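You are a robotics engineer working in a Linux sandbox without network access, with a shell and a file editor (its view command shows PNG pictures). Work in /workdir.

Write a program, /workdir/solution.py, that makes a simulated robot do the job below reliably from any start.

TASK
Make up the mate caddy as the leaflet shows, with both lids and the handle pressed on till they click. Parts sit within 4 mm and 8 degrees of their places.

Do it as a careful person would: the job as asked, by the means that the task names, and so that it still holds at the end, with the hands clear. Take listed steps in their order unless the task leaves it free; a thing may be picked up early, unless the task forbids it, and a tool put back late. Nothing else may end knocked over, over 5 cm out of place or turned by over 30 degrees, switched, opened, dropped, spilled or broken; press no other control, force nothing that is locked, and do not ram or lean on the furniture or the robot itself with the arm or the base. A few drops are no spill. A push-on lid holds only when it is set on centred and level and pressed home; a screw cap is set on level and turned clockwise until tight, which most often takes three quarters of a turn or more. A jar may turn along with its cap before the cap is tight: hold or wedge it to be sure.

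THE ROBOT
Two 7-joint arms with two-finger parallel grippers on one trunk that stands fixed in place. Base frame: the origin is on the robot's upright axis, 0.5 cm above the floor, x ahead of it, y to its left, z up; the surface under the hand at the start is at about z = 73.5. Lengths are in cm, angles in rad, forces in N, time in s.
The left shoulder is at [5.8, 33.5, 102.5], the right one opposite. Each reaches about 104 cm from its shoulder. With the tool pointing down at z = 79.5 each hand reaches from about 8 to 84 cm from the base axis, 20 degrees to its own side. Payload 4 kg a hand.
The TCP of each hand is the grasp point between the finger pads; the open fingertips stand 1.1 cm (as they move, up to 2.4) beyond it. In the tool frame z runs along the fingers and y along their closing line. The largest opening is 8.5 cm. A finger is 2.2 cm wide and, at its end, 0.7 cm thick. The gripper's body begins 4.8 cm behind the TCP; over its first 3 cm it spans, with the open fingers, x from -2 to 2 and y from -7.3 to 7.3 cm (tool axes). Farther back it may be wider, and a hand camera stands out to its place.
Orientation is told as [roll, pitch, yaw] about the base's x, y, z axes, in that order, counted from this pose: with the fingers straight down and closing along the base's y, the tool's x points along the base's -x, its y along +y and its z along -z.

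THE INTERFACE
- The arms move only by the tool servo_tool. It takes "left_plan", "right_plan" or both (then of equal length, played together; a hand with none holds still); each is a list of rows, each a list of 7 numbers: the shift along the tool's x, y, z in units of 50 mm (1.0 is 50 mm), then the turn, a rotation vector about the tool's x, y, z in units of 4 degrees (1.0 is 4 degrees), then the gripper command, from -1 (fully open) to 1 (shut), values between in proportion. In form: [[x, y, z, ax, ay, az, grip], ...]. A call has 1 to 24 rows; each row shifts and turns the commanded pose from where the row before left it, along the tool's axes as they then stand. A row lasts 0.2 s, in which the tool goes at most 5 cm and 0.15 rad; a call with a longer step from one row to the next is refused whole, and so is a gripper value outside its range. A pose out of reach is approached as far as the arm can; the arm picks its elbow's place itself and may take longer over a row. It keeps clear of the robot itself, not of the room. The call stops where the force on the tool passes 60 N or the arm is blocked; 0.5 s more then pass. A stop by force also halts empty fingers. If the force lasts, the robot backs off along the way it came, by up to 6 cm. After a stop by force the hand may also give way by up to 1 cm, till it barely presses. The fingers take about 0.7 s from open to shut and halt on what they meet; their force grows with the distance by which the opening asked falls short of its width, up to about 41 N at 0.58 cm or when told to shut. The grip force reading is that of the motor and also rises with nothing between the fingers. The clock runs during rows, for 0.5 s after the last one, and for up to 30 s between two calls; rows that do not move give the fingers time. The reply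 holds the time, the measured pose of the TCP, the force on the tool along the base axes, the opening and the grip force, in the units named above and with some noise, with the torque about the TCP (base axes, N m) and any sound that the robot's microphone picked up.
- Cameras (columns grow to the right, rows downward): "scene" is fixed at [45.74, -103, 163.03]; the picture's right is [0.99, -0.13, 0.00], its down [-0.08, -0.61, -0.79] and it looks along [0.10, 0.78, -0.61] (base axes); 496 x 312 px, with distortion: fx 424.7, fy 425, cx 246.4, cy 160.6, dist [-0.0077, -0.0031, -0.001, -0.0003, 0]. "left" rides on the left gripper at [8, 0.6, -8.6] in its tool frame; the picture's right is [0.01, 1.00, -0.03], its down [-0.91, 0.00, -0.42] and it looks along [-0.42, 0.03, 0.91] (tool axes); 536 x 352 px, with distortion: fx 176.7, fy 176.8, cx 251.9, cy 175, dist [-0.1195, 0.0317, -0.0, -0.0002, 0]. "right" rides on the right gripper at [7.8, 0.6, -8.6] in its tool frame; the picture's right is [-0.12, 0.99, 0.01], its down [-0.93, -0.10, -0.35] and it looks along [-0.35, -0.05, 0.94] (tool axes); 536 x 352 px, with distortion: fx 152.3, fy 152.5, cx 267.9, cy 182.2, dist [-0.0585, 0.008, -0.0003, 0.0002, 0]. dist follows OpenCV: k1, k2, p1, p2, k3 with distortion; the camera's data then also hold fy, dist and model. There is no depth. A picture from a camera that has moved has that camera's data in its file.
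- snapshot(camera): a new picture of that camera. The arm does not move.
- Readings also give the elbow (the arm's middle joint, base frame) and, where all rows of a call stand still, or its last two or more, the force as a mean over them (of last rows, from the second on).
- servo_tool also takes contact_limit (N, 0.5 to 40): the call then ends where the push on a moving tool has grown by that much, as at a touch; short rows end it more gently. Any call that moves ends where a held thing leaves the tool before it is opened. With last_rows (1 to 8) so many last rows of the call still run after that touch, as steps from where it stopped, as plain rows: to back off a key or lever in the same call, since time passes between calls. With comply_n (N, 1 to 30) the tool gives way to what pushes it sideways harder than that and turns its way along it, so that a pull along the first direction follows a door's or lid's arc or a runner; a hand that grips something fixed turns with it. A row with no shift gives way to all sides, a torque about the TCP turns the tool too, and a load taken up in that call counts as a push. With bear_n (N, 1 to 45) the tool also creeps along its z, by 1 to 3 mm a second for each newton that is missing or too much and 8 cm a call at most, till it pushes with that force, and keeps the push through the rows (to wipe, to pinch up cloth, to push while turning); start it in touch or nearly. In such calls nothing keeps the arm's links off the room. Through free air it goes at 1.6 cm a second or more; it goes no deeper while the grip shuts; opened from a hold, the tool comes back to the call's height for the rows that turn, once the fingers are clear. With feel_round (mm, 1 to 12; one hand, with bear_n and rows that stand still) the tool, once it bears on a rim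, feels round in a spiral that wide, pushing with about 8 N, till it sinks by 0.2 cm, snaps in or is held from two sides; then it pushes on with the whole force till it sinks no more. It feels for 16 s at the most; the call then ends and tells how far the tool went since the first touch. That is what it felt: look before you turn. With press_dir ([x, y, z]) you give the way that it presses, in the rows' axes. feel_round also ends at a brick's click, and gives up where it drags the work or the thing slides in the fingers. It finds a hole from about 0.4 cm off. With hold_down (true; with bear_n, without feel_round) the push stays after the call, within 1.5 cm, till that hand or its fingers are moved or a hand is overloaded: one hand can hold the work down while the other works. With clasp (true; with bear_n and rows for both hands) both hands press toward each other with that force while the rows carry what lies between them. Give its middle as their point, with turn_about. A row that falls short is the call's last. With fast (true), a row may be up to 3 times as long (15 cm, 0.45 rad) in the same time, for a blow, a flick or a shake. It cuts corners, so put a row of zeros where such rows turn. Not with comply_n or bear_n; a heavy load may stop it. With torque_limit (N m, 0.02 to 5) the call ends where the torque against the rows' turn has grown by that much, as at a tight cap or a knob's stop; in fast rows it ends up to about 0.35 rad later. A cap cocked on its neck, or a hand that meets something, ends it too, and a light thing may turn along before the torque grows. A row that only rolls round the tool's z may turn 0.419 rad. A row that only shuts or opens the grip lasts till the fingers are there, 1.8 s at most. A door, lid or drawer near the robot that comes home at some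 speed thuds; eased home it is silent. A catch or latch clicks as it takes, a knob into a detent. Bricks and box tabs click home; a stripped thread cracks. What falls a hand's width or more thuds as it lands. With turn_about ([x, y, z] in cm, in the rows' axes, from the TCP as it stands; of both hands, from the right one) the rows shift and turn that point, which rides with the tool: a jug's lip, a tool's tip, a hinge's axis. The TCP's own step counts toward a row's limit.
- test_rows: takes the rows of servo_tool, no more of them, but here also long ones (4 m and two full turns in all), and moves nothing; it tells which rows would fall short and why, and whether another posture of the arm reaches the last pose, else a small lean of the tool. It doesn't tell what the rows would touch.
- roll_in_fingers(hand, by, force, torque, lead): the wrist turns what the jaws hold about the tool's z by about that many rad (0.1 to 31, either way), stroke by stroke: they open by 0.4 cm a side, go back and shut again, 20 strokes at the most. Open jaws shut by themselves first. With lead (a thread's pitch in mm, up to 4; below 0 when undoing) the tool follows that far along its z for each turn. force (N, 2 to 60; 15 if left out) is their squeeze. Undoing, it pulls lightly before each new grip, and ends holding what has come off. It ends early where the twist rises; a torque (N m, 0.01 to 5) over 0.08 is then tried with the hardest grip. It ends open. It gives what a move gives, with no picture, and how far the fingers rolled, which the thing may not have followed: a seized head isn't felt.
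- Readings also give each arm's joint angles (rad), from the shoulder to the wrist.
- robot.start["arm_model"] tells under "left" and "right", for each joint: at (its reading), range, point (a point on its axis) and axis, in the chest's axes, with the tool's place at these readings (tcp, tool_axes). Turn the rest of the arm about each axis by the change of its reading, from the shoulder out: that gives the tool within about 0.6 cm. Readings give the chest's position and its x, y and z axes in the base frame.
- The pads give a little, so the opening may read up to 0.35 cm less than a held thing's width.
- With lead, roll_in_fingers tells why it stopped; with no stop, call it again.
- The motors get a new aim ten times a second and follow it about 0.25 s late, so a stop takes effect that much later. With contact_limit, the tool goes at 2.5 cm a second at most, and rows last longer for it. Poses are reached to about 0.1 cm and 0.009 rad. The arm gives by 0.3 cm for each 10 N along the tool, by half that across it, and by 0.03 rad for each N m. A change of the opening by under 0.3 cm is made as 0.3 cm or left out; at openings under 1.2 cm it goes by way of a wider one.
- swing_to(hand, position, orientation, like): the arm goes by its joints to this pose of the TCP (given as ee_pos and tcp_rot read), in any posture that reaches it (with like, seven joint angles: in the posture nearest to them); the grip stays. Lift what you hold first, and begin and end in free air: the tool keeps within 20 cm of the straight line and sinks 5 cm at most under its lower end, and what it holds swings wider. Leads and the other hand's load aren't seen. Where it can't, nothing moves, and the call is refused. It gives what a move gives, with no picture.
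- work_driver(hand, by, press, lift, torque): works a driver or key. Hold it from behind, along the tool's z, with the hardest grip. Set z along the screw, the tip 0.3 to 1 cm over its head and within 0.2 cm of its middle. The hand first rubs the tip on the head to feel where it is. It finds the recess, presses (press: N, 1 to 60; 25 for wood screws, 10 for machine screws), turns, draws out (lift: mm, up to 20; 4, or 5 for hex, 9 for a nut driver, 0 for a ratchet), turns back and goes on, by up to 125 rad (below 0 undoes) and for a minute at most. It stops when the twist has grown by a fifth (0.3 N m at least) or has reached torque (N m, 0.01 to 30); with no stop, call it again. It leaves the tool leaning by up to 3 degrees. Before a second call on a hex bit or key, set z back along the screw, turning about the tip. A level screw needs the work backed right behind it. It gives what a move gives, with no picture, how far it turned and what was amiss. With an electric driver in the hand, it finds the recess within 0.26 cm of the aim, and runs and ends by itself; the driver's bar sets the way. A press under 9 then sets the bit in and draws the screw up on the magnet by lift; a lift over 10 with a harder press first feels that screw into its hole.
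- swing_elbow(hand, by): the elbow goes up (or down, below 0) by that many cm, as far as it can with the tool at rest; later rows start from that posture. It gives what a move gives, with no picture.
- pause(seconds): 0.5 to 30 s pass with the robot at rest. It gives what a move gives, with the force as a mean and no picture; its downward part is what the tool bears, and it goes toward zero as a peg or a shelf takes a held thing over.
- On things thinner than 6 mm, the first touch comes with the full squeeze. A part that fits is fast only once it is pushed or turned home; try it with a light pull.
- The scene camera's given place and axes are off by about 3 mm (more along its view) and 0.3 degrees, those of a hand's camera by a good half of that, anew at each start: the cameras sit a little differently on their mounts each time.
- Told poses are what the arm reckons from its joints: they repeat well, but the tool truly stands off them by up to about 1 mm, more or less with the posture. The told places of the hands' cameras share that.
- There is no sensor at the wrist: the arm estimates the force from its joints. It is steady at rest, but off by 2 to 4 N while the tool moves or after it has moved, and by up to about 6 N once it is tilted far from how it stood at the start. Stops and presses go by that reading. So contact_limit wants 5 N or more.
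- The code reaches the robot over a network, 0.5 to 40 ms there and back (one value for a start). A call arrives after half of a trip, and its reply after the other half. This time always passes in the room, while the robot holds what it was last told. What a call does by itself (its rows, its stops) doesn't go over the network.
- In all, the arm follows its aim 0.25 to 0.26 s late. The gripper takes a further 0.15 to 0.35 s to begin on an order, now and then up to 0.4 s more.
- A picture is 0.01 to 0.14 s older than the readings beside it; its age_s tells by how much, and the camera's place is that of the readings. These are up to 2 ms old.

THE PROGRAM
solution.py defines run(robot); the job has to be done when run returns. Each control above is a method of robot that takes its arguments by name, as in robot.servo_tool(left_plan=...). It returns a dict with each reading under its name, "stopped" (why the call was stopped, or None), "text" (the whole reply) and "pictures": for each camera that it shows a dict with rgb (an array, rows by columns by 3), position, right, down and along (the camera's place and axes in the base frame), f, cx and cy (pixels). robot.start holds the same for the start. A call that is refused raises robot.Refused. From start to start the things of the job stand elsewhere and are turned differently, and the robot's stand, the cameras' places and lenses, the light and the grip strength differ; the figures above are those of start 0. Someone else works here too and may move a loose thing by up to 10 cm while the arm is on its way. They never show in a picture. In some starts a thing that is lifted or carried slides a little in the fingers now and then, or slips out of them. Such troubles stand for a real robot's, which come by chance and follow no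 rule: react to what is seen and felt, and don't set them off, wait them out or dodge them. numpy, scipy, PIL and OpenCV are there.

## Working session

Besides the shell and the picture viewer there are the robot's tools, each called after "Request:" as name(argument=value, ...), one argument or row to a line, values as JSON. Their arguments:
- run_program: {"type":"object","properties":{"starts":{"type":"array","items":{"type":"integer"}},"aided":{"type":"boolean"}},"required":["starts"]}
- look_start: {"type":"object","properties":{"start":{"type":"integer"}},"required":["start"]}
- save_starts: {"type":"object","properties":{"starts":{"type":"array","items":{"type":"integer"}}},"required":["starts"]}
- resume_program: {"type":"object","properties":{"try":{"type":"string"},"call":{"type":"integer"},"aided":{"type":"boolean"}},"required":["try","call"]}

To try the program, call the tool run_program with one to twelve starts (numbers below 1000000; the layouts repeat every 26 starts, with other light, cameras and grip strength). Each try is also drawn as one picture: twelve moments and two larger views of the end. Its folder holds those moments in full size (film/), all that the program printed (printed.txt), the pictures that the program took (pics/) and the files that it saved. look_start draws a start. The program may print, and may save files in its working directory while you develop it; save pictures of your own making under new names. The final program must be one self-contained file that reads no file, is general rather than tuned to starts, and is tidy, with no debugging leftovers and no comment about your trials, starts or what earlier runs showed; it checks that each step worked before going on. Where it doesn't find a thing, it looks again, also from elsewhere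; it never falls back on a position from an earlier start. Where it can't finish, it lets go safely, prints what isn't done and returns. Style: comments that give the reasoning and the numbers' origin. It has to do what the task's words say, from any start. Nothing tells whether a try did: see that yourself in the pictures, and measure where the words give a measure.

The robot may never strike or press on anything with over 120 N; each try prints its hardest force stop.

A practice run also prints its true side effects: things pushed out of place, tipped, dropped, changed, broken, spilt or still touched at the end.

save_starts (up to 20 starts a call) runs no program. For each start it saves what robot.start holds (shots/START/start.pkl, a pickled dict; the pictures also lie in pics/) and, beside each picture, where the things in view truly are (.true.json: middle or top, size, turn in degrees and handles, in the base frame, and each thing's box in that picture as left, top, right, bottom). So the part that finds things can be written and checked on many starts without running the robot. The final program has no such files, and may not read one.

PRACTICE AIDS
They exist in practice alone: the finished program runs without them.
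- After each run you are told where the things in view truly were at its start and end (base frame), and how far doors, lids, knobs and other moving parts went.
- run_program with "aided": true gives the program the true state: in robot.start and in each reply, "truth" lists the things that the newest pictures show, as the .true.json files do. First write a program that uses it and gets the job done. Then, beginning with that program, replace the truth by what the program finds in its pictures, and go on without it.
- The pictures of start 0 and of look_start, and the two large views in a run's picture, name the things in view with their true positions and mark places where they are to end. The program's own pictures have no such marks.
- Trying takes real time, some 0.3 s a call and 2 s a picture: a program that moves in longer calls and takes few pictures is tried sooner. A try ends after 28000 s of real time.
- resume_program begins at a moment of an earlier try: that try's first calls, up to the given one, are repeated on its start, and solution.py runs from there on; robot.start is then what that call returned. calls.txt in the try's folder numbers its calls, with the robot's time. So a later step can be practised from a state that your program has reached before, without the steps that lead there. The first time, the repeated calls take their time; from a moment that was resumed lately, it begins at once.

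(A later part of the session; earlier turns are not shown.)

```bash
    for x in (-0.8, 0.8):
        finger += [(*p, 1.1) for p in np.linspace((x, pad + 1.1, tip - 5.0), (x, 1.3, -8.0), 4)]
    finger += [(*p, 1.5) for p in np.linspace((0, pad + 2.2, tip - 5.6), (0, 5.2 + 0.1 * pad, -8.5), 4)]
    body = [(0, 0, -10.8, 4.2)] + [(0, 0, z, 4.9) for z in range(-15, -32, -4)]
    fittings = [(9.2, 0, -11.0, 2.6), (6, 0, -13, 2.2), (-5, 0, -12.5, 3.2), (6.5, 3, -18, 3), (6.5, -3, -18, 3)]
    finger = np.array(finger)
    return np.vstack([finger, finger * (1, -1, 1, 1), body, fittings])


def placed_balls(m, balls):
    return np.c_[apply(m, balls[:, :3]), balls[:, 3]]


def tool_axes(yaw, pitch=0.0):
    """Tool down, pitched about its closing line, then turned about the vertical."""
    return turn(UP * yaw) @ turn(EY * pitch) @ TOOL_DOWN


def line(start, end, pace, turn_pace=0.1):
    """Poses from start (left out) to end, at most pace cm apart."""
    step = offset(end, start)
    n = int(max(1, np.ceil(length(step[:3]) / pace), np.ceil(length(step[3:]) / turn_pace)))
    return [nudged(start, step * k / n) for k in range(1, n + 1)]


class Link:
    """The robot and its latest readings, shared by both arms."""

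    def __init__(self, robot):
        self.robot, self.readings = robot, robot.start

    def call(self, control, **arguments):
        self.readings = getattr(self.robot, control)(**arguments)
        return self.readings


class Arm:
    def __init__(self, link, side):
        self.link, self.side = link, side
        start = link.robot.start
        model = start["arm_model"][side]
        joints = np.array(model["point"])
        self.shoulder = np.r_[joints[0, :2], joints[1, 2]] + start["chest position"]
        self.upper, self.fore = length(joints[3] - joints[1]), length(joints[5] - joints[3])
        self.hand = length(model["tcp"] - joints[5])
        self.reach = self.upper + self.fore - 1.5  # leaves the elbow bent by 0.4 rad
        self.mirror = np.sign(self.shoulder[1])  # the right arm's rolling joints count the other way
        self.aim = self.tool  # the commanded pose, from which rows count
        self.asked = FULL_OPENING
        self.load = None  # the thing in the fingers,
        self.hold = None  # and its pose in the tool's axes
        self.heard = ""

    def reading(self, name):
        return np.array(self.link.readings[f"{self.side}_{name}"], float)

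    @property
    def tool(self):
        return pose(self.reading("ee_pos"),
                    Rotation.from_euler("xyz", self.reading("tcp_rot")).as_matrix() @ TOOL_DOWN)

    @property
    def opening(self):
        return float(self.reading("grip_width"))

    def balls(self):
        """The whole arm as it stands."""
        tool, elbow = self.tool, self.reading("elbow")
        joints = [tool[:3, 3] - self.hand * tool[:3, 2], elbow, self.shoulder, self.shoulder - 28 * UP]
        links = np.vstack([np.linspace(a, b, 9) for a, b in zip(joints, joints[1:])])
        return np.vstack([placed_balls(tool, hand_balls(self.opening)), np.c_[links, np.full(len(links), 5.8)]])

    def posture(self, tools):
        """Joint angles and elbow for tool poses, with the elbow at its highest:
        so the links stay far above the table."""
        y, z = tools[..., :3, 1], tools[..., :3, 2]
        wrist = tools[..., :3, 3] - self.hand * z - self.shoulder
        span, out = length(wrist), unit(wrist * (1, 1, 0))
        bend = np.arccos(np.clip((span ** 2 - self.upper ** 2 - self.fore ** 2)
                                 / (2 * self.upper * self.fore), -1, 1))
        lift = (np.arccos(wrist[..., 2] / span)
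                - np.arctan2(self.fore * np.sin(bend), self.upper + self.fore * np.cos(bend)))
        upper, fore = (np.sin(a)[..., None] * out + np.cos(a)[..., None] * UP for a in (lift, lift + bend))
        elbow_axis, wrist_axis = np.cross(UP, out), unit(np.cross(fore, z))

        def roll(a, b, about):
            return self.mirror * np.arctan2((np.cross(a, b) * about).sum(-1), (a * b).sum(-1))

        angles = [roll(out, EX, UP), lift, 0 * lift, bend, roll(elbow_axis, wrist_axis, fore),
                  np.arccos(np.clip((fore * z).sum(-1), -1, 1)), roll(-wrist_axis, y, z)]
        return np.stack(angles, -1), self.shoulder + self.upper * upper

    def strain(self, tools):
        """0 for an easy pose, growing towards the joints' limits, a straight
        elbow or a straight wrist, and infinite just short of them."""
        q = np.abs(self.posture(tools)[0])
        total = 0.0
        for joint, easy, limit in ((3, 0.65, 0.38), (3, 2.2, 2.45), (4, 1.6, 2.6), (5, 0.6, 0.3),
                                   (5, 1.8, 1.98), (6, 2.2, 2.9)):
            share = np.maximum((q[..., joint] - easy) / (limit - easy), 0)
            total = total + np.where(share > 1, np.inf, share ** 2)
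        return total

    def drawn_in(self, tools):
        """The poses, each moved level towards the shoulder till it is in reach."""
        wrist = tools[..., :3, 3] - self.hand * tools[..., :3, 2] - self.shoulder
        level = wrist * (1, 1, 0)
        most = np.sqrt(np.maximum(self.reach ** 2 - wrist[..., 2] ** 2, 1))
        return shifted(tools, -unit(level) * np.maximum(length(level) - most, 0)[..., None])

    def moved(self, reply):
        """Book-keeping after any motion. The joints' play puts the tool up to
        1 mm and 0.009 rad off its aim, now this way, now that, so a small
        difference is believed only by half."""
        self.heard += reply["text"].lower()
        miss = offset(self.tool, self.aim)
        small = length(miss[:3]) < 0.3 and length(miss[3:]) < 0.02
        self.aim = nudged(self.aim, miss * (0.5 if small else 1.0))
        if self.load:
            self.load.pose = self.tool @ self.hold
        return length(miss[:3]) < 1.0 and length(miss[3:]) < 0.06

    def follow(self, poses, **options):
        """Go through the poses, a row for each. False if stopped or short."""
        for first in range(0, len(poses), 24):
            chain = [self.aim, *poses[first:first + 24]]
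            steps = [inverse(a) @ b for a, b in zip(chain, chain[1:])]
            grip = float(np.clip(1 - 2 * self.asked / FULL_OPENING, -1, 1))
            rows = [np.r_[s[:3, 3] / 5, turn_vector(s[:3, :3]) / (4 * DEG), grip].tolist() for s in steps]
            reply = self.link.call("servo_tool", **{self.side + "_plan": rows}, **options)
            self.aim = chain[-1]
            if reply["stopped"]:  # the aim then lies on the way, as far as the tool got
                way = [p for a, b in zip(chain, chain[1:]) for p in line(a, b, 0.05, 0.01)]
                self.aim = min(way, key=lambda p, at=self.tool: np.abs(p - at).sum())
            if not self.moved(reply) or reply["stopped"]:
                return False
        return True

    def go(self, tool, pace=1.5, **options):
        return self.follow(line(self.aim, tool, pace), **options)

    def settle(self, tool, points=((0, 0, 2),), within=0.08):
        """Go to a pose and trim till the given points of the tool are there."""
        for _ in range(4):
            self.go(tool, 1.0)
            if length(apply(self.tool, points) - apply(tool, points)).max() < within:
                break

    def set_opening(self, opening):
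        self.asked = min(max(opening, 0.0), FULL_OPENING)
        self.follow([self.aim])

    def swing(self, tool):
        """Go by the joints, into the elbow-up posture."""
        try:
            reply = self.link.call(
                "swing_to", hand=self.side, position=tool[:3, 3].tolist(), like=self.posture(tool)[0].tolist(),
                orientation=Rotation.from_matrix(tool[:3, :3] @ TOOL_DOWN).as_euler("xyz").tolist())
        except self.link.robot.Refused:
            return False
        self.aim = tool
        return self.moved(reply)

    def raise_elbow(self):
        """Rows let the elbow drift; put it back where the plans expect it."""
        if self.posture(self.tool)[1][2] - self.reading("elbow")[2] > 2.5:
            try:
                self.moved(self.link.call("swing_elbow", hand=self.side, by=20))
            except self.link.robot.Refused:
                pass


EOF
cat > src/e_plan.py <<'EOF'
# ----------------------------------------------------------------------------
# Planning: grasps, ways and viewpoints
# ----------------------------------------------------------------------------

@dataclass
class Grasp:
    tool: np.ndarray  # the tool's pose in the part's axes
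    width: float
    cost: float
    kind: tuple  # grasps of one kind differ only by a symmetry of the part


@dataclass
class Plan:
    arm: Arm
    grasp: Grasp
    goal: np.ndarray  # the pose in which the part is to be set down
    cost: float
    final: bool = True  # False: only put down on the table, to be taken anew


PITCHES = np.array([0, 10, -10, 20, -20, 30, -30, 40, -40, 50, -50, 62, -62]) * DEG


def pinch(centre, depth, width, yaw, pitch):
    """The tool's pose for a pinch at `centre`. The pads' lowest corner lies
    `depth` lower, and their level section through the centre is centred on it."""
    slope = max(np.tan(abs(pitch)), 1e-6)
    outer = -min(depth * slope, 2.5)
    inner = min(depth / slope, 2.2 / np.cos(pitch) + outer)
    side = -np.sign(pitch) or 1.0  # the lowest corner's side, along the tool's x
    corner = centre + turn(UP * yaw) @ (side * (outer + inner) / 2, 0, -depth)
    axes = tool_axes(yaw, pitch)
    return pose(corner - axes @ (1.1 * side, 0, fingertip(width)), axes)


def pitch_cost(pitch):
    return (pitch / (22 * DEG)) ** 2


def round_grasps(scale, holds):
    """Pinches across the axis. holds: height, depth, width and cost of each."""
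    return [Grasp(pinch(height * scale * UP, depth * scale, width * scale, yaw, pitch), width * scale,
                  cost + pitch_cost(pitch), (height, pitch))
            for height, depth, width, cost in holds for pitch in PITCHES for yaw in np.arange(24) * 15 * DEG]


def plate_grasps(scale):
    """The plate is too wide for the jaws, and fingers on its rim would foul the
    box, so it is pinched by a web between two wells. The tips go right through
    where there is room below."""
    grasps = []
    for (xa, ra), (xb, rb) in zip(WELLS, WELLS[1:]):
        x, width = (xa + ra + xb - rb) / 2 * scale, (xb - rb - xa - ra) * scale
        for pitch, yaw, through in itertools.product(PITCHES[:9], (np.pi / 2, -np.pi / 2), (True, False)):
            depth = 0.55 + 0.9 * abs(np.sin(pitch)) if through else 0.22 * scale
            grasps.append(Grasp(pinch(np.array([x, 0, 0.3 * scale]), depth, width, yaw, pitch), width,
                                pitch_cost(pitch) * (1 if through else 3) + 0.3 * abs(x) - 1.0 * through,
                                (len(grasps),)))
    return grasps


def handle_grasps(scale):
    """Pinches on the middle of the bar. Straight from above the bar would hide
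    the legs from the hand's camera, so the hand is rolled about it."""
    bar, width = pose(BAR_HEIGHT * scale * UP), 1.8 * scale
    return [Grasp(pose(axes=turn(UP * yaw)) @ bar @ pose(axes=turn(EX * roll))
                  @ pinch(np.zeros(3), 1.5, width, 0, pitch), width,
                  pitch_cost(pitch) + ((abs(roll) - 25 * DEG) / (15 * DEG)) ** 2, (pitch, roll))
            for pitch in PITCHES[:9] for roll in np.array([25, -25, 35, -35, 50, -50]) * DEG for yaw in (0, np.pi)]


@dataclass
class Step:
    """How one part goes into the caddy; lengths at scale 1."""
    seat: np.ndarray  # its origin in the box's axes
    entry: float  # how far above that it begins to go in
    grasps: Callable
    spare: float  # by how much the jaws open wider than it, to take it
    stand_off: float  # how far the hand backs away till the tips are clear of it
    clicks: bool = False


def tin_step(well):
    return Step(np.array([well[0], 0, FLOOR]), WALL - FLOOR,
                partial(round_grasps, holds=[(6.2, 1.4, 5.2, 0)]), 2.0, 5.0)


def lid_step(well):
    return Step(np.array([well[0], 0, FLOOR + TIN_HEIGHT - PLUG]), PLUG + 0.5,
                partial(round_grasps, holds=[(2.1, 0.65, 1.55, 0)]), 1.8, 4.0, clicks=True)


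# In the leaflet's order: the plate, with its large well at the tube's end; the
# green tin in the far well and the white one in the middle; their lids; the
# gourd in the large well; the bombilla in the tube; the handle.
STEPS = {
    "well plate": Step(LEDGE * UP, 6.0 - LEDGE, plate_grasps, 1.5, 5.0),
    "yerba tin": tin_step(WELLS[0]),
    "sugar tin": tin_step(WELLS[1]),
    "yerba tin lid": lid_step(WELLS[0]),
    "sugar tin lid": lid_step(WELLS[1]),
    "mate gourd": Step(np.array([WELLS[2][0], 0, FLOOR]), WALL - FLOOR,
                       partial(round_grasps, holds=[(6.8, 1.1, 5.0, 0)]), 2.2, 4.5),
    "bombilla": Step(TUBE + FLOOR * UP, 6.0 - FLOOR,
                     partial(round_grasps, holds=[(10.8, 1.2, 1.28, 0), (14.2, 1.2, 0.76, 2)]), 1.8, 8.0),
    "caddy handle": Step(SOCKET_FLOOR * UP, WALL - SOCKET_FLOOR, handle_grasps, 2.2, 5.0, clicks=True),
}
HOVER = 1.0  # cm between a part and its opening while they are lined up
LIFT = 2.0  # cm by which a part is first raised


def backed(tools, by):
    return shifted(tools, -by * tools[..., :3, 2])


class Planner:
    def __init__(self, scene, arms):
        self.scene, self.arms = scene, arms

    def clearance(self, tools, balls, skip=(), table=True):
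        """For each tool pose, the least gap between its balls and anything."""
        points = apply(tools, balls[:, :3])
        gaps = points[..., 2] - self.scene.table if table else np.full(points.shape[:2], np.inf)
        for thing in self.scene.known():
            if thing not in skip:
                gaps = np.minimum(gaps, thing.distance(points, 8.0))
        return (gaps - balls[:, 3]).min(1)

    def gap_to_arm(self, arm, tools, other):
        """The least gap between an arm in these poses and the other as it stands."""
        wrists, elbows = backed(tools, arm.hand)[:, :3, 3], arm.posture(tools)[1]
        links = np.vstack([np.linspace(a, b, 6).reshape(-1, 3) for a, b in ((wrists, elbows), (elbows, arm.shoulder))])
        balls = self.moving_balls(arm)
        tree = cKDTree(other.balls()[:, :3])
        return min((tree.query(apply(tools, balls[:, :3]))[0] - balls[:, 3]).min(),
                   tree.query(links)[0].min() - 5.8) - 5.8

    @staticmethod
    def moving_balls(arm):
        balls = hand_balls(arm.opening)
        if arm.load:
            skin = arm.load.skin(arm.hold)
            balls = np.vstack([balls, np.c_[skin, np.full(len(skin), 0.1)]])
        return balls

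    def seat(self, part):
        return self.scene.box.pose @ pose(STEPS[part.name].seat * part.scale)

    def grasp_costs(self, arm, part, grasps, at, rise, spare):
        """The cost of each grasp on the part in pose `at`: infinite unless the
        hand can get there, back away and raise the part."""
        step = STEPS[part.name]
        tools = at @ np.array([g.tool for g in grasps])
        stations = [tools, backed(tools, step.stand_off / 2), backed(tools, step.stand_off)]
        costs = np.max([arm.strain(t) for t in (*stations, shifted(tools, rise * UP))], 0)
        costs += 0.3 * pitch_cost(np.pi - lean(tools))
        widths = np.array([g.width for g in grasps])
        for width in np.unique(widths[np.isfinite(costs)]):
            rows = (widths == width) & np.isfinite(costs)
            balls = hand_balls(min(width + spare, FULL_OPENING))
            gap = np.min([self.clearance(t[rows], balls, [part, self.scene.rest], False) for t in stations], 0)
            shut = hand_balls(width)
            heights = apply(tools[rows], shut[:, :3])[..., 2] - shut[:, 3] - self.scene.table
            low = (heights < np.where(shut[:, 3] > 0.5, 0.5, 0.0)).any(1)  # only the tips may graze the table
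            costs[rows] += np.where(low | (gap < 0.05), np.inf, 2.5 * np.maximum(1.2 - gap, 0) ** 2)
        return costs

    def transfer(self, part, grasps, takes, puts, goal):
        """The best plan, given each arm's costs of taking and of putting down.
        A part may be put down in any pose that its symmetry makes the same."""
        best = None
        kinds = {}
        for k, grasp in enumerate(grasps):
            kinds.setdefault(grasp.kind, []).append(k)
        tools = np.array([g.tool for g in grasps])
        for arm, take, put in zip(self.arms, takes, puts):
            before, after = (arm.posture(at @ tools)[0][:, 6] for at in (part.pose, goal))
            for rows in kinds.values():
                costs = (take[rows, None] + put[None, rows] + grasps[rows[0]].cost
                         + 0.15 * np.abs(before[rows, None] - after[None, rows]))
                i, j = np.unravel_index(costs.argmin(), costs.shape)
                if costs[i, j] < (best.cost if best else np.inf):
                    best = Plan(arm, grasps[rows[i]], goal @ tools[rows[j]] @ inverse(tools[rows[i]]), costs[i, j])
        return best

    def plan(self, part, failed=()):
        """How to get a part to its seat. Where no one grasp serves well at both
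        ends, it is first put down on a free patch of table within easy reach."""
        step = STEPS[part.name]
        grasps = step.grasps(part.scale)
        seat, rise = self.seat(part), step.entry * part.scale + HOVER
        takes = [self.grasp_costs(arm, part, grasps, part.pose, LIFT, step.spare) for arm in self.arms]
        puts = [self.grasp_costs(arm, part, grasps, seat, rise, 1.0) for arm in self.arms]
        for tried in failed:
            takes[self.arms.index(tried.arm)] += [1.5 * (g.kind == tried.grasp.kind) for g in grasps]
        best = self.transfer(part, grasps, takes, puts, seat)
        detour = 12.0 if part.shape in (BOMBILLA, HANDLE) else 5.0  # these two topple easily
        if best and best.cost < detour:
            return best
        for spot in self.scene.free_spots(part):
            there = [self.grasp_costs(arm, part, grasps, spot, LIFT, step.spare) for arm in self.arms]
            first = self.transfer(part, grasps, takes, there, spot)
            second = self.transfer(part, grasps, there, puts, seat)
            if first and second:
                first.cost, first.final = 0.5 * first.cost + second.cost + 0.6 * detour, False
                if best is None or first.cost < best.cost:
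                    best = first
        if best is None:
            raise Setback("no hand can get at it")
        return best

    def sweep(self, arm, start, end, bow):
        """Poses from start to end on a level way, bowed sideways by `bow` cm,
        turning the way round that the last joint allows."""
        def headed(m):
            tilt = turn(unit(np.cross(-UP, m[:3, 2])) * (np.pi - lean(m)))
            x = tilt.T @ m[:3, 0]
            return np.arctan2(x[1], x[0]), turn_vector(tilt)

        (yaw_a, tilt_a), (yaw_b, tilt_b) = headed(start), headed(end)
        qa, qb = arm.posture(start)[0], arm.posture(end)[0]
        by_joints = -arm.mirror * (qb[6] - qa[6] + qb[0] - qa[0] + 0.5 * (qb[4] - qa[4]))
        spin = by_joints + (yaw_b - yaw_a - by_joints + np.pi) % (2 * np.pi) - np.pi
        rest = turn_vector(turn(-UP * spin) @ end[:3, :3] @ start[:3, :3].T)
        chord = (end - start)[:3, 3] * (1, 1, 0)
        aside = np.cross(UP, unit(chord + 1e-6 * EY))
        n = int(max(2, (length(chord) + 2 * abs(bow)) / 2.5, (abs(spin) + length(rest)) / 0.12)) + 1
        poses = []
        for u in np.linspace(0, 1, n + 1):
            if arm.load:  # the load stays upright
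                axes = turn(UP * spin * u) @ turn(rest * u) @ start[:3, :3]
            else:
                axes = turn(tilt_a + (tilt_b - tilt_a) * u) @ turn(UP * spin * u) @ turn(-tilt_a) @ start[:3, :3]
            poses.append(pose(start[:3, 3] + chord * u + aside * bow * np.sin(np.pi * u), axes))
        return np.array(poses)

    def way(self, arm, end, bow):
        """The cheapest heights along one sweep: a shortest path through a grid
        of stations by heights. A load is carried low, so that it can't fall
        far; an empty hand travels above everything."""
        start = arm.aim
        sweep = self.sweep(arm, start, end, bow)
        low, high = sorted([start[2, 3], end[2, 3]])
        heights = np.r_[np.linspace(low, high, int((high - low) / 2) + 2),
                        np.arange(high + 2, max(self.scene.table + 42, high + 3), 2.0)]
        grid = np.repeat(sweep[:, None], len(heights), 1)
        grid[..., 2, 3] = heights
        grid = arm.drawn_in(grid).reshape(-1, 4, 4)
        index = np.arange(len(grid)).reshape(len(sweep), -1)
        first = index[0, np.abs(heights - start[2, 3]).argmin()]
        last = index[-1, np.abs(heights - end[2, 3]).argmin()]
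        balls = self.moving_balls(arm)
        gap = self.clearance(grid, balls, [arm.load], False)
        above = (apply(grid, balls[:, :3])[..., 2] - balls[:, 3]).min(1) - self.scene.table
        gap = np.minimum(gap, above + 1.5)
        costs = 1 + np.minimum(arm.strain(grid), 300) + 3 * np.maximum(3 - gap, 0) ** 2 + 1000 * (gap < 0.5)
        costs += 0.3 * np.maximum(above, 0) if arm.load else 0.1 * np.maximum(20 - above, 0)
        costs[[first, last]] = 1
        pairs = [(index[:, :-1], index[:, 1:]), (index[:, 1:], index[:, :-1]), (index[:-1], index[1:]),
                 (index[:-1, :-1], index[1:, 1:]), (index[:-1, 1:], index[1:, :-1])]
        a, b = (np.concatenate([pair[k].ravel() for pair in pairs]) for k in (0, 1))
        weights = costs[b] * (1 + 0.1 * length(grid[a, :3, 3] - grid[b, :3, 3]))
        total, before = dijkstra(csr_matrix((weights, (a, b)), (len(grid),) * 2), indices=first,
                                 return_predecessors=True)
        nodes = [last]
        while before[nodes[-1]] != first:
            nodes.append(before[nodes[-1]])
        return total[last], [*grid[nodes[:0:-1]], end]

    def route(self, arm, end):
        bows = (0, 9, -9, 18, -18) if arm.load else (0,)
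        cost, nodes = min((self.way(arm, end, bow) for bow in bows), key=lambda w: w[0])
        if cost > 1000:
            cost, nodes = min([(cost, nodes)] + [self.way(arm, end, bow) for bow in (13, -13, 27, -27)],
                              key=lambda w: w[0])
        return cost, [p for a, b in zip([arm.aim] + nodes, nodes) for p in line(a, b, 4.8, 0.145)]


EOF
cat > src/f_job.py <<'EOF'
# ----------------------------------------------------------------------------
# The job
# ----------------------------------------------------------------------------

class Job:
    def __init__(self, robot):
        link = Link(robot)
        self.arms = [Arm(link, "left"), Arm(link, "right")]
        self.scene = Scene(link, self.arms)
        self.planner = Planner(self.scene, self.arms)

    # --- getting about ---

    @staticmethod
    def home(arm):
        """High up in front of its own shoulder, out of the other arm's way."""
        return pose(arm.shoulder + (22, 2 * arm.mirror, 13), tool_axes(np.pi))

    def travel(self, arm, end):
        cost, route = self.planner.route(arm, end)
        other = self.arms[arm is self.arms[0]]
        if (length(offset(other.aim, self.home(other))[:3]) > 2
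                and self.planner.gap_to_arm(arm, np.array(route), other) < 6):
            other.follow(self.planner.route(other, self.home(other))[1])
        done = arm.follow(route)
        self.check_load(arm)
        arm.raise_elbow()
        if not done and not arm.follow(self.planner.route(arm, end)[1]):
            self.check_load(arm)
            raise Setback("the arm didn't get there")

    def check_load(self, arm):
        if arm.load and arm.opening < 0.3:
            arm.load = None
            raise Setback("it slipped out of the fingers")

    def survey(self):
        views = []
        for arm in self.arms:
            if arm.aim[2, 3] < 105:
                arm.go(shifted(arm.aim, (105 - arm.aim[2, 3]) * UP), 4)
            arm.swing(self.home(arm))
        views.append(self.scene.picture("scene"))
        for arm in self.arms:
            for x, y, pitch in ((38, 40, 6), (66, 40, 16), (64, 12, 16), (38, 12, 6)):
                arm.go(pose((x, y * arm.mirror, 104), tool_axes(np.pi, pitch * DEG)), 4.5)
                views.append(self.scene.picture(arm.side))
            arm.go(self.home(arm), 4.5)
        self.scene.take_stock(views)

    # --- handling a part ---

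    def take(self, part, plan):
        arm, grasp, step = plan.arm, plan.grasp, STEPS[part.name]
        arm.asked = min(grasp.width + step.spare, FULL_OPENING)
        planned = part.pose
        near = backed(planned @ grasp.tool, step.stand_off)
        for station in (arm.drawn_in(shifted(near, 9 * UP)), near):
            self.travel(arm, station)
            self.scene.review(arm, part)
            if length(offset(part.pose, planned)[:3]) > 1.0:
                raise Setback("it has been moved")
        tool = part.pose @ grasp.tool
        arm.settle(backed(tool, step.stand_off - 1), within=0.15)
        if not arm.go(tool, 0.5, contact_limit=7):
            short = (tool[:3, 3] - arm.tool[:3, 3]) @ tool[:3, 2]
            if short > (0.9 if part.shape is PLATE else 0.4):
                arm.go(backed(arm.aim, step.stand_off))
                raise Setback("the fingers met something")
            arm.go(backed(arm.aim, 0.08))
        arm.set_opening(grasp.width + 0.3)
        arm.set_opening(0)
        if abs(arm.opening - grasp.width) > 0.55:
            self.release(arm, step)
            raise Setback("the fingers didn't get it")
        arm.load, arm.hold = part, inverse(arm.tool) @ part.pose
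        arm.go(arm.drawn_in(shifted(arm.aim, {BOMBILLA: 5.5, HANDLE: 3.0}.get(part.shape, LIFT) * UP)), 0.7)
        self.check_load(arm)
        self.scene.review(arm, part)

    def release(self, arm, step):
        """Let go by degrees, since a sudden release from the full squeeze kicks
        a light thing aside, and draw the fingers off."""
        width = arm.opening
        arm.load = None
        for extra in (-0.33, 0.0, 0.35, 1.0):
            if width + extra > 0.3:
                arm.set_opening(width + extra)
        arm.go(backed(arm.aim, step.stand_off), 1.0)

    def put(self, part, plan):
        arm, step = plan.arm, STEPS[part.name]
        on_box = inverse(self.scene.box.pose) @ plan.goal
        rise = step.entry * part.scale + HOVER if plan.final else LIFT

        def tool_at(height):
            goal = self.scene.box.pose @ on_box if plan.final else plan.goal
            return shifted(goal @ inverse(arm.hold), height * UP)

        self.travel(arm, tool_at(rise))
        for attempt in range(4):
            self.scene.review(arm, part)
            feet = apply(arm.hold, np.array([[part.shape.low[0], 0, 0], [part.shape.high[0], 0, 0]]) * part.scale)
            arm.settle(tool_at(rise - HOVER / 2), feet, 0.12)
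            arm.go(tool_at(-0.4), 0.4, contact_limit=8)
            self.check_load(arm)
            left = arm.tool[2, 3] - tool_at(0)[2, 3]
            if left < (0.25 if not step.clicks else 0.6 * step.entry - 0.2):
                break
            self.scene.review(arm, part)
            arm.go(tool_at(rise), 1.0)
        if step.clicks and plan.final:
            self.press(arm)
        self.release(arm, step)
        part.seated = plan.final
        self.scene.review(arm, part)

    def press(self, arm):
        for force in (15, 25, 35, 45):
            if "click" in arm.heard:
                return True
            arm.follow([arm.aim] * 4, bear_n=force, press_dir=(arm.aim[:3, :3].T @ -UP).tolist())
        return "click" in arm.heard

    def fit(self, part):
        failed = []
        for _ in range(5):
            plan = None
            try:
                plan = self.planner.plan(part, failed)
                self.take(part, plan)
                plan.arm.heard = ""
                self.put(part, plan)
                if plan.final:
                    return True
            except Setback as why:
                print(f"{part.name}: {why}")
                if plan:
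                    failed.append(plan)
                    self.scene.review(plan.arm, part)
        return False

    def work(self):
        self.survey()
        for name in STEPS:
            if not self.fit(self.scene.things[name]):
                print("NOT DONE", name)
        for arm in self.arms:
            self.travel(arm, self.home(arm))


def run(robot):
    Job(robot).work()
EOF
python3 - <<'EOF'
s=open('src/a_geom.py').read()
s=s.replace("import itertools\n","import itertools\nfrom dataclasses import dataclass\nfrom functools import partial\nfrom typing import Callable\n").replace("from scipy.spatial import cKDTree","from scipy.sparse import csr_matrix\nfrom scipy.sparse.csgraph import dijkstra\nfrom scipy.spatial import cKDTree")
open('src/a_geom.py','w').write(s)
EOF
cat > truthscene.py <<'EOF'
class Scene:
    def __init__(s,link,arms):
        s.link,s.arms=link,arms
        s.things={n:Thing(n,sh,r) for n,sh,r in [('mate caddy box',BOX,0),('well plate',PLATE,0),('yerba tin',TIN,1),('sugar tin',TIN,1),('yerba tin lid',LID,1),('sugar tin lid',LID,1),('mate gourd',GOURD,1),('bombilla',BOMBILLA,1),('caddy handle',HANDLE,0),('parts board',BOARD,0),('leaflet',LEAFLET,0)]}
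        s.box=s.things['mate caddy box']; s.rest=Thing('rest',Shape([Block((-10,10),(-6,6),(0,1.7))])); s.things['rest']=s.rest
        s.table=74
    def known(s): return [t for t in s.things.values() if t.pose is not None]
    def picture(s,cam): s.link.robot.snapshot(camera=cam)
    def take_stock(s,views):
        T=s.link.robot.T; sc=true_scale(T); s.table=T['mate caddy box']['foot_top_z'][0]
        for n,t in s.things.items():
            if n in T:
                t.scale=sc if n!='leaflet' else T[n]['size'][0]/39
                m=true_pose(T[n],sc,s.table,T)
                if t.round and t.pose is not None:
                    x=t.pose[:3,0]; m[:3,:3]=turn(UP*np.arctan2(x[1],x[0]))
                t.pose=m
        if s.rest.pose is None: s.rest.pose=pose([*T['well plate']['centre'][:2],s.table],turn(UP*T['well plate']['yaw']*DEG))
    def review(s,arm,part):
        s.picture(arm.side); s.picture('scene'); s.take_stock(0)
        if arm.load:
            part.pose[:3,:3]=(arm.tool@arm.hold)[:3,:3]; arm.hold=inverse(arm.tool)@part.pose
    def free_spots(s,part):
        out=[]
        for x in range(40,65,4):
            for y in range(-28,30,4):
                for yaw in ([0] if part.round else np.arange(8)*np.pi/4):
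                    m=pose((x,y,s.table),turn(UP*yaw)); g=min(t.distance(part.skin(m),8).min() for t in s.known() if t is not part)
                    if g>3: out.append((abs(y)*.1+abs(x-50)*.1-min(g,7),m))
        out.sort(key=lambda a:a[0]); return [m for _,m in out[:(4 if part.round else 24)]]
EOF
cat > devtail.py <<'EOF'

# ======================= development only =======================
import pickle, time, traceback
def true_scale(T): return (T['mate caddy box']['size'][0]+T['caddy handle']['size'][0]+T['well plate']['size'][0])/(27.6+26.7+23.06)
SH={'mate caddy box':BOX,'well plate':PLATE,'yerba tin':TIN,'sugar tin':TIN,'yerba tin lid':LID,'sugar tin lid':LID,'mate gourd':GOURD,'bombilla':BOMBILLA,'caddy handle':HANDLE,'parts board':BOARD,'leaflet':LEAFLET}
def true_pose(t,sc,table=None,T=None):
    R=turn(UP*t['yaw']*DEG)
    if t['name']=='leaflet': return pose([*t['centre'][:2],t['foot_top_z'][0]],R)@pose((0,-t['size'][1]/2,0))
    return pose(np.array(t['centre'])-R@SH[t['name']].middle*sc,R)
class Spy:
    def __init__(s,r):
        s.r=r; s.start=r.start; s.Refused=r.Refused; s.T={}; s.n=0; s.last=r.start; s.log=[]; s.job=None; s.t0=time.time(); s.fresh=set()
        s.note(r.start,'start',{}); s.log.append(dict(n=0,name='start',reply=r.start,T=dict(s.T)))
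    def note(s,rep,name,kw):
        s.fresh=set()
        for t in rep.get('truth') or []:
            o=s.T.get(t['name']); s.T[t['name']]=t; s.fresh.add(t['name'])
            held=[a for a in (s.job.arms if s.job else []) if a.load and a.load.name==t['name']]
            if held and name!='snapshot':
                sd=held[0].side; tool=pose(rep[sd+'_ee_pos'],Rotation.from_euler('xyz',rep[sd+'_tcp_rot']).as_matrix()@TOOL_DOWN)
                print(f'      held {t["name"]} in tool',apply(inverse(tool),t['centre']).round(2),'tilt',t['tilt'],'z',t['foot_top_z'])
            elif o and not held and (length(np.subtract(o['centre'],t['centre']))>.25 or abs(o['tilt']-t['tilt'])>2):
                print(f'      MOVED {t["name"]}',o['centre'],o['yaw'],o['tilt'],'->',t['centre'],t['yaw'],t['tilt'])
    def __getattr__(s,name):
        def f(**kw):
            try: rep=getattr(s.r,name)(**kw)
            except s.r.Refused as e:
                print('REFUSED',name,e); raise
            s.n+=1
            if name not in('snapshot','test_rows'):
                s.last=rep; sd=kw.get('hand') or ('left' if 'left_plan' in kw else 'right')
                extra=[l for l in rep['text'].split('\n') if not l.startswith(('left','right','chest','clock'))]
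                print(f'   #{s.n} {rep["clock"]} {name[:7]} {sd[0]} n={len(kw.get(sd+"_plan",[]))}',{k:v for k,v in kw.items() if k in('contact_limit','bear_n','feel_round')} or '',rep[sd+'_ee_pos'],'F',rep[sd+'_ft_force'],'w',rep[sd+'_grip_width'],rep[sd+'_grasp_force'],'q',np.round(rep[sd+'_joint angles'],1).tolist(),' | '.join(extra)[:260].replace('the force on the tool changed by as much as was asked; the commanded pose now lies on the row\'s line, as far along as the tool got','TOUCH'))
            s.note(rep,name,kw)
            if name=='snapshot':
                s.log.append(dict(n=s.n,name=kw['camera'],reply=rep,readings={k:v for k,v in s.last.items() if k not in('pictures','truth','text')},T=dict(s.T),fresh=s.fresh,part=getattr(s,'part',None),phase=getattr(s,'phase',None),
                  loads={a.side:(a.load.name,a.hold) for a in s.job.arms if a.load},poses={n:(t.pose,t.scale,t.seated) for n,t in s.job.scene.things.items()}))
            return rep
        return f
def run(robot):
    np.set_printoptions(precision=2,suppress=True,linewidth=200)
    spy=Spy(robot); job=spy.job=Job(spy)
    def wrap(obj,name,after=None,before=None):
        f=getattr(obj,name)
        def g(*a,**k):
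            if before: before(*a,**k)
            t=time.process_time(); r=f(*a,**k)
            if after: after(r,time.process_time()-t,*a,**k)
            return r
        setattr(obj,name,g)
    def ph(p):
        def g(part,*a,**k): spy.phase=p; spy.part=part.name; print('==',p,part.name)
        return g
    wrap(job,'take',before=ph('take'))
    def result(name):
        T=spy.T
        if name not in T: return
        sc=true_scale(T); b=true_pose(T['mate caddy box'],sc); t=T[name]
        print('RESULT',name,(apply(inverse(b),t['centre'])/sc-SH[name].middle).round(2),'seat',STEPS[name].seat,'yaw',(t['yaw']-T['mate caddy box']['yaw'])%360,'tilt',t['tilt'])
    wrap(job,'put',lambda r,t,part,*a:result(part.name),ph('put'))
    wrap(job.planner,'plan',lambda p,t,part,*a:print('PLAN',part.name,p.arm.side,np.round(p.grasp.kind,2),'lean',round(180-lean(p.grasp.tool)/DEG),'cost',round(p.cost,2),'final',p.final,'cpu',round(t,1)))
    wrap(job.planner,'route',lambda r,t,*a:r[0]>300 and print('  ROUTE cost',round(r[0]),len(r[1]),'cpu',round(t,1)))
    try: job.work()
    except Exception: traceback.print_exc(file=__import__('sys').stdout)
    pickle.dump(spy.log,open('log.pkl','wb'))
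    print('END real',round(time.time()-spy.t0),'cpu',round(time.process_time()))
    print(' '*2500)
EOF
cat src/a_geom.py src/b_shapes.py src/d_arm.py truthscene.py src/e_plan.py src/f_job.py devtail.py > ../solution.py; cd ..; time python3 -c "
exec(open('solution.py').read())
for n,s in SH.items(): print(n,len(s.points),len(s.skin),s.low,s.high)
for p in (0,.5,-.5): print(pinch(np.zeros(3),1.2,2,0,p).round(2))
"
```

```text
mate caddy box 1324 176 [-13.8  -7.3   0. ] [13.8  5.2  6. ]
well plate 400 91 [-11.53  -4.33   0.  ] [11.53  4.33  0.6 ]
yerba tin 1156 96 [-2.6 -2.6  0. ] [2.6 2.6 7.8]
sugar tin 1156 96 [-2.6 -2.6  0. ] [2.6 2.6 7.8]
yerba tin lid 1164 46 [-2.7 -2.7  0. ] [2.7 2.7 2.8]
sugar tin lid 1164 46 [-2.7 -2.7  0. ] [2.7 2.7 2.8]
mate gourd 1448 100 [-2.86300882 -2.86825167  0.        ] [2.87       2.86825167 7.8       ]
bombilla 2639 11 [-0.65 -0.65  0.  ] [ 0.65  0.65 15.5 ]
caddy handle 2300 196 [-13.35  -1.     0.  ] [13.35  1.   17.  ]
parts board 558 155 [-14.5  -6.5   0. ] [14.5  6.5  5.2]
leaflet 188 70 [-19.5          0.          -0.16775787] [19.5        16.74490192 24.45660839]
[[-1.    0.    0.    2.2 ]
 [ 0.    1.    0.    0.  ]
 [ 0.    0.   -1.    1.19]
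 [ 0.    0.    0.    1.  ]]
[[-0.88  0.   -0.48 -0.42]
 [ 0.    1.    0.    0.  ]
 [ 0.48  0.   -0.88  1.42]
 [ 0.    0.    0.    1.  ]]
[[-0.88  0.    0.48  0.42]
 [ 0.    1.    0.    0.  ]
 [-0.48  0.   -0.88  1.42]
 [ 0.    0.    0.    1.  ]]
real	0m0.666s
user	0m0.686s
sys	0m0.095s
```

Request:
run_program(
  starts=[1],
  aided=true,
)

```text
start 1: the program crashed; ended at 544 s after 488 calls; force stops 0; side effects: none; picture: runs/011_start1/film.png
truly, at the start (base frame, cm): mate caddy box middle [65.6, -0.5, 77.5], turned -126.0 degrees; well plate middle [76.1, 32.2, 76.4], turned -107.0 degrees; yerba tin middle [42.1, 5.1, 78.5], turned 29.0 degrees; sugar tin middle [56.0, 20.2, 78.5], turned -33.0 degrees; mate gourd middle [45.6, 22.1, 78.5], turned 103.0 degrees; bombilla middle [63.1, -36.3, 83.7], turned -144.0 degrees; yerba tin lid middle [39.8, -12.8, 75.8], turned -8.0 degrees; sugar tin lid middle [49.1, -39.1, 75.8], turned 135.0 degrees; caddy handle middle [71.1, -39.2, 84.5], turned 90.0 degrees
truly, at the end (base frame, cm): mate caddy box middle [64.0, 0.5, 77.5], turned -129.0 degrees; well plate middle [64.8, -0.2, 78.5], turned -129.0 degrees; yerba tin middle [69.8, 5.8, 79.3], turned 47.0 degrees; sugar tin middle [65.0, 0.1, 79.3], turned -51.0 degrees; mate gourd middle [60.1, -5.9, 79.3], turned 69.0 degrees; bombilla middle [70.9, -39.1, 76.3], turned -115.0 degrees; yerba tin lid middle [42.4, -19.0, 75.8], turned -1.0 degrees; sugar tin lid middle [48.9, -40.3, 75.8], turned 139.0 degrees; caddy handle middle [64.8, -0.2, 84.7], turned 51.0 degrees
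5.9, 93.6]
   #479 530.1 servo_t r n=4 {'bear_n': 45} [65.17, -2.74, 90.09] F [2.0, -1.6, 16.1] w 1.51 23.8 q [0.8, 0.9, 0.2, 1.1, 0.3, 1.1, 0.2] 
      MOVED mate caddy box [65.6, -0.5, 77.5] -126.0 0 -> [64.8, 0.1, 77.5] -126.0 0
      MOVED well plate [66.5, -1.1, 78.5] -126.0 0 -> [65.6, -0.6, 78.5] -127.0 0
      MOVED yerba tin [71.1, 5.2, 79.3] 50.0 0 -> [70.3, 5.7, 79.3] 49.0 0
      MOVED sugar tin [66.7, -0.7, 79.3] -48.0 0 -> [65.8, -0.2, 79.3] -48.0 0
      MOVED mate gourd [62.1, -7.0, 79.3] 72.0 0 -> [61.2, -6.5, 79.3] 72.0 0
      held caddy handle in tool [ 1.93 -3.11  4.52] tilt 0 z [75.9, 93.6]
   #480 532.2 servo_t r n=1  [65.16, -2.73, 90.09] F [-0.2, 1.2, -0.8] w 1.51 11.4 q [0.8, 0.9, 0.2, 1.1, 0.3, 1.1, 0.2] 
   #481 533.5 servo_t r n=1  [65.23, -2.81, 90.17] F [1.5, -0.2, 0.9] w 1.51 1.5 q [0.8, 0.9, 0.2, 1.1, 0.3, 1.1, 0.2] 
   #482 534.8 servo_t r n=1  [65.15, -2.73, 90.05] F [0.5, 1.6, -0.1] w 1.84 0.2 q [0.8, 0.9, 0.2, 1.1, 0.3, 1.1, 0.2] 
   #483 535.9 servo_t r n=1  [65.14, -2.74, 90.04] F [0.4, 1.7, -0.2] w 2.56 0.0 q [0.8, 0.9, 0.2, 1.1, 0.3, 1.1, 0.2] 
   #484 537.6 servo_t r n=6  [63.0, -1.42, 93.09] F [-0.7, 1.4, -0.6] w 2.56 0.1 q [0.8, 0.8, 0.2, 1.1, 0.3, 1.2, 0.2] 
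      MOVED mate caddy box [64.7, 0.1, 77.5] -126.0 0 -> [64.0, 0.5, 77.5] -129.0 0
      MOVED well plate [65.6, -0.6, 78.5] -127.0 0 -> [64.8, -0.2, 78.5] -129.0 0
      MOVED yerba tin [70.3, 5.7, 79.3] 49.0 0 -> [69.8, 5.8, 79.3] 47.0 0
      MOVED sugar tin [65.8, -0.2, 79.3] -48.0 0 -> [65.0, 0.1, 79.3] -51.0 0
      MOVED mate gourd [61.2, -6.4, 79.3] 72.0 0 -> [60.1, -5.9, 79.3] 69.0 0
      MOVED caddy handle [65.6, -0.5, 84.7] 54.0 0 -> [64.8, -0.2, 84.7] 51.0 0
RESULT caddy handle [ 0.04 -0.03  1.39] seat [0. 0. 1.] yaw 180.0 tilt 0
   #487 538.7 servo_t l n=3  [28.0, 34.94, 115.44] F [-0.5, 1.1, -0.9] w 1.01 0.0 q [0.4, -0.2, 0.3, 1.7, 0.1, 1.7, -0.1] 
  ROUTE cost 1260 21 cpu 0.1
   #488 544.2 servo_t r n=21  [28.24, -35.04, 115.42] F [1.4, 0.3, 0.9] w 2.56 0.1 q [0.6, -0.3, 0.5, 1.7, 0.1, 1.7, -0.1] 
Traceback (most recent call last):
  File "solution.py", line 1027, in run
    pickle.dump(spy.log,open('log.pkl','wb'))
    ~~~~~~~~~~~^^^^^^^^^^^^^^^^^^^^^^^^^^^^^^
AttributeError: Can't get local object 'Spy.__getattr__.<locals>.f'
```

```bash
cd /workdir; grep -v "^   #.*\] $\|held" $(ls -d runs/* | tail -1)/printed.txt | cut -c1-330 | sed 's/ q \[[^]]*\]//'
```

```text
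PLAN well plate left [39] lean 0 cost 3.88 final True cpu 0.0
== take well plate
      MOVED well plate [76.1, 32.2, 76.4] -107.0 0 -> [76.0, 32.2, 76.5] -106.0 11
      MOVED well plate [76.0, 32.2, 76.5] -106.0 11 -> [75.8, 31.8, 76.4] -105.0 11
      MOVED well plate [75.8, 31.8, 76.4] -105.0 11 -> [75.7, 31.4, 76.4] -103.0 11
well plate: the fingers didn't get it
PLAN well plate left [3] lean 0 cost 4.1 final True cpu 0.0
== take well plate
   #45 60.5 servo_t l n=8 {'contact_limit': 7} [74.54, 35.6, 79.07] F [0.2, 0.3, 0.0] w 3.2 0.1 stopped in row 8 (left hand): TOUCH
      MOVED well plate [75.7, 31.3, 76.4] -102.0 11 -> [75.7, 31.3, 76.4] -102.0 0
      MOVED well plate [75.7, 31.3, 76.4] -102.0 0 -> [75.7, 31.3, 76.4] -102.0 7
      MOVED well plate [75.7, 31.3, 76.4] -102.0 7 -> [75.7, 31.0, 76.4] -102.0 9
      MOVED ribbed rest [76.6, 32.3, 75.3] -99.0 0 -> [76.6, 32.0, 75.3] -98.0 0
      MOVED well plate [75.7, 31.0, 76.4] -102.0 9 -> [75.5, 30.5, 76.3] -100.0 11
      MOVED ribbed rest [76.6, 32.0, 75.3] -98.0 0 -> [76.6, 31.7, 75.3] -98.0 0
well plate: the fingers didn't get it
PLAN well plate left [43] lean 10 cost 4.28 final True cpu 0.0
== take well plate
      MOVED well plate [75.6, 30.6, 76.3] -101.0 12 -> [75.7, 30.6, 76.4] -100.0 0
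== put well plate
   #71 86.1 servo_t l n=9 {'contact_limit': 8} [65.59, -4.55, 81.18] F [0.7, 1.9, 0.1] w 1.8 30.9 stopped in row 9 (left hand): TOUCH
RESULT well plate [-0.04 -0.02  3.66] seat [0.   0.   3.55] yaw 0.0 tilt 0
PLAN yerba tin left [6.2  0.17] lean 10 cost 0.62 final True cpu 0.1
== take yerba tin
== put yerba tin
   #96 112.3 servo_t l n=14 {'contact_limit': 8} [71.95, 3.58, 82.52] F [1.3, 0.4, 0.1] w 5.29 30.3 stopped in row 14 (left hand): TOUCH
   #103 118.4 servo_t l n=14 {'contact_limit': 8} [71.92, 3.61, 82.57] F [1.1, -1.9, -1.2] w 5.15 29.4 stopped in row 14 (left hand): TOUCH
   #110 124.6 servo_t l n=14 {'contact_limit': 8} [71.94, 3.44, 82.54] F [-0.1, -0.3, -1.2] w 5.15 29.6 stopped in row 14 (left hand): TOUCH
   #117 130.7 servo_t l n=14 {'contact_limit': 8} [71.93, 3.39, 82.55] F [-0.2, 0.0, 0.3] w 5.11 28.9 stopped in row 14 (left hand): TOUCH
RESULT yerba tin [-7.51  0.    0.82] seat [-7.45  0.    0.6 ] yaw 176.0 tilt 0
PLAN sugar tin left [6.2  0.17] lean 10 cost 0.55 final True cpu 0.1
== take sugar tin
== put sugar tin
   #142 157.8 servo_t l n=14 {'contact_limit': 8} [67.4, -2.48, 82.48] F [0.4, 0.2, 0.2] w 5.15 30.4 stopped in row 14 (left hand): TOUCH
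   #149 163.9 servo_t l n=14 {'contact_limit': 8} [67.46, -2.56, 82.45] F [-0.2, 0.0, -0.7] w 5.15 30.3 stopped in row 14 (left hand): TOUCH
   #156 170.9 servo_t l n=14 {'contact_limit': 8} [67.47, -2.58, 82.47] F [0.9, 1.0, 0.5] w 5.15 30.1 stopped in row 14 (left hand): TOUCH
RESULT sugar tin [-0.33 -0.11  0.82] seat [-0.38  0.    0.6 ] yaw 78.0 tilt 0
PLAN yerba tin lid left [2.1  0.17] lean 10 cost 0.95 final True cpu 0.1
== take yerba tin lid
yerba tin lid: the fingers didn't get it
PLAN yerba tin lid left [ 2.1  -0.17] lean 10 cost 0.98 final True cpu 0.1
== take yerba tin lid
      MOVED yerba tin lid [39.6, -12.7, 75.8] -10.0 0 -> [43.5, -19.2, 75.8] 1.0 0
yerba tin lid: it has been moved
PLAN yerba tin lid left [2.1 0. ] lean 0 cost 1.15 final True cpu 0.1
== take yerba tin lid
yerba tin lid: the fingers didn't get it
PLAN yerba tin lid left [2.1  0.35] lean 20 cost 1.7 final True cpu 0.1
== take yerba tin lid
      MOVED yerba tin lid [43.5, -19.2, 75.8] 1.0 0 -> [43.0, -19.1, 75.8] 0.0 0
yerba tin lid: the fingers didn't get it
PLAN yerba tin lid left [ 2.1  -0.35] lean 20 cost 1.7 final True cpu 0.1
== take yerba tin lid
      MOVED yerba tin lid [43.0, -19.1, 75.8] 0.0 0 -> [42.4, -19.0, 75.8] -1.0 0
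yerba tin lid: the fingers didn't get it
NOT DONE yerba tin lid
PLAN sugar tin lid right [2.1 0. ] lean 0 cost 0.96 final True cpu 0.1
== take sugar tin lid
sugar tin lid: the fingers didn't get it
PLAN sugar tin lid right [2.1  0.17] lean 10 cost 1.06 final True cpu 0.1
== take sugar tin lid
sugar tin lid: the fingers didn't get it
PLAN sugar tin lid right [ 2.1  -0.17] lean 10 cost 1.06 final True cpu 0.1
== take sugar tin lid
sugar tin lid: the fingers didn't get it
PLAN sugar tin lid right [2.1  0.35] lean 20 cost 1.85 final True cpu 0.1
== take sugar tin lid
      MOVED sugar tin lid [49.1, -39.3, 75.8] 135.0 0 -> [49.0, -39.8, 75.8] 139.0 0
sugar tin lid: the fingers didn't get it
PLAN sugar tin lid right [ 2.1  -0.35] lean 20 cost 1.86 final True cpu 0.1
== take sugar tin lid
      MOVED sugar tin lid [49.0, -39.8, 75.8] 139.0 0 -> [48.9, -40.3, 75.8] 139.0 0
sugar tin lid: the fingers didn't get it
NOT DONE sugar tin lid
PLAN mate gourd left [6.8 0. ] lean 0 cost 0.0 final True cpu 0.1
== take mate gourd
      MOVED mate gourd [45.6, 22.1, 78.5] 103.0 0 -> [47.0, 22.7, 78.5] 115.0 0
mate gourd: the fingers didn't get it
PLAN mate gourd right [6.8 0. ] lean 0 cost 0.01 final True cpu 0.1
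== take mate gourd
      MOVED mate gourd [47.0, 22.7, 78.5] 115.0 0 -> [46.8, 24.3, 78.5] 111.0 0
mate gourd: the fingers didn't get it
PLAN mate gourd right [6.8  0.17] lean 10 cost 0.33 final True cpu 0.1
== take mate gourd
== put mate gourd
RESULT mate gourd [ 7.   -0.1   0.82] seat [7.  0.  0.6] yaw 198.0 tilt 0
PLAN bombilla right [10.8  0. ] lean 0 cost 0.0 final True cpu 0.1
== take bombilla
bombilla: the fingers didn't get it
PLAN bombilla right [10.8  -0.17] lean 10 cost 0.33 final True cpu 0.1
== take bombilla
      MOVED bombilla [63.2, -36.4, 83.7] -143.0 1 -> [70.7, -39.2, 77.8] -121.0 84
      MOVED bombilla [70.7, -39.2, 77.8] -121.0 84 -> [70.9, -39.1, 76.3] -115.0 90
bombilla: the fingers didn't get it
PLAN bombilla right [10.8 -0.7] lean 40 cost 6.65 final True cpu 0.1
== take bombilla
bombilla: the fingers didn't get it
PLAN bombilla right [14.2  0.7] lean 40 cost 7.72 final True cpu 0.1
== take bombilla
bombilla: the fingers didn't get it
PLAN bombilla right [14.2 -0.7] lean 40 cost 7.72 final True cpu 0.1
== take bombilla
bombilla: the fingers didn't get it
NOT DONE bombilla
PLAN caddy handle right [0.   0.44] lean 25 cost 1.03 final True cpu 0.0
== take caddy handle
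== put caddy handle
   #475 524.9 servo_t r n=13 {'contact_limit': 8} [64.82, -2.7, 93.49] F [-0.3, 1.8, 2.3] w 1.84 31.3 stopped in row 13 (right hand): TOUCH
   #476 526.2 servo_t r n=4 {'bear_n': 15} [64.79, -2.73, 93.37] F [-3.1, -0.5, 10.4] w 1.84 30.8 heard: snap
      MOVED mate caddy box [65.6, -0.5, 77.5] -126.0 0 -> [64.8, 0.1, 77.5] -126.0 0
      MOVED well plate [66.5, -1.1, 78.5] -126.0 0 -> [65.6, -0.6, 78.5] -127.0 0
      MOVED yerba tin [71.1, 5.2, 79.3] 50.0 0 -> [70.3, 5.7, 79.3] 49.0 0
      MOVED sugar tin [66.7, -0.7, 79.3] -48.0 0 -> [65.8, -0.2, 79.3] -48.0 0
      MOVED mate gourd [62.1, -7.0, 79.3] 72.0 0 -> [61.2, -6.5, 79.3] 72.0 0
      MOVED mate caddy box [64.7, 0.1, 77.5] -126.0 0 -> [64.0, 0.5, 77.5] -129.0 0
      MOVED well plate [65.6, -0.6, 78.5] -127.0 0 -> [64.8, -0.2, 78.5] -129.0 0
      MOVED yerba tin [70.3, 5.7, 79.3] 49.0 0 -> [69.8, 5.8, 79.3] 47.0 0
      MOVED sugar tin [65.8, -0.2, 79.3] -48.0 0 -> [65.0, 0.1, 79.3] -51.0 0
      MOVED mate gourd [61.2, -6.4, 79.3] 72.0 0 -> [60.1, -5.9, 79.3] 69.0 0
      MOVED caddy handle [65.6, -0.5, 84.7] 54.0 0 -> [64.8, -0.2, 84.7] 51.0 0
RESULT caddy handle [ 0.04 -0.03  1.39] seat [0. 0. 1.] yaw 180.0 tilt 0
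  ROUTE cost 1260 21 cpu 0.1
Traceback (most recent call last):
  File "solution.py", line 1027, in run
    pickle.dump(spy.log,open('log.pkl','wb'))
    ~~~~~~~~~~~^^^^^^^^^^^^^^^^^^^^^^^^^^^^^^
AttributeError: Can't get local object 'Spy.__getattr__.<locals>.f'
```

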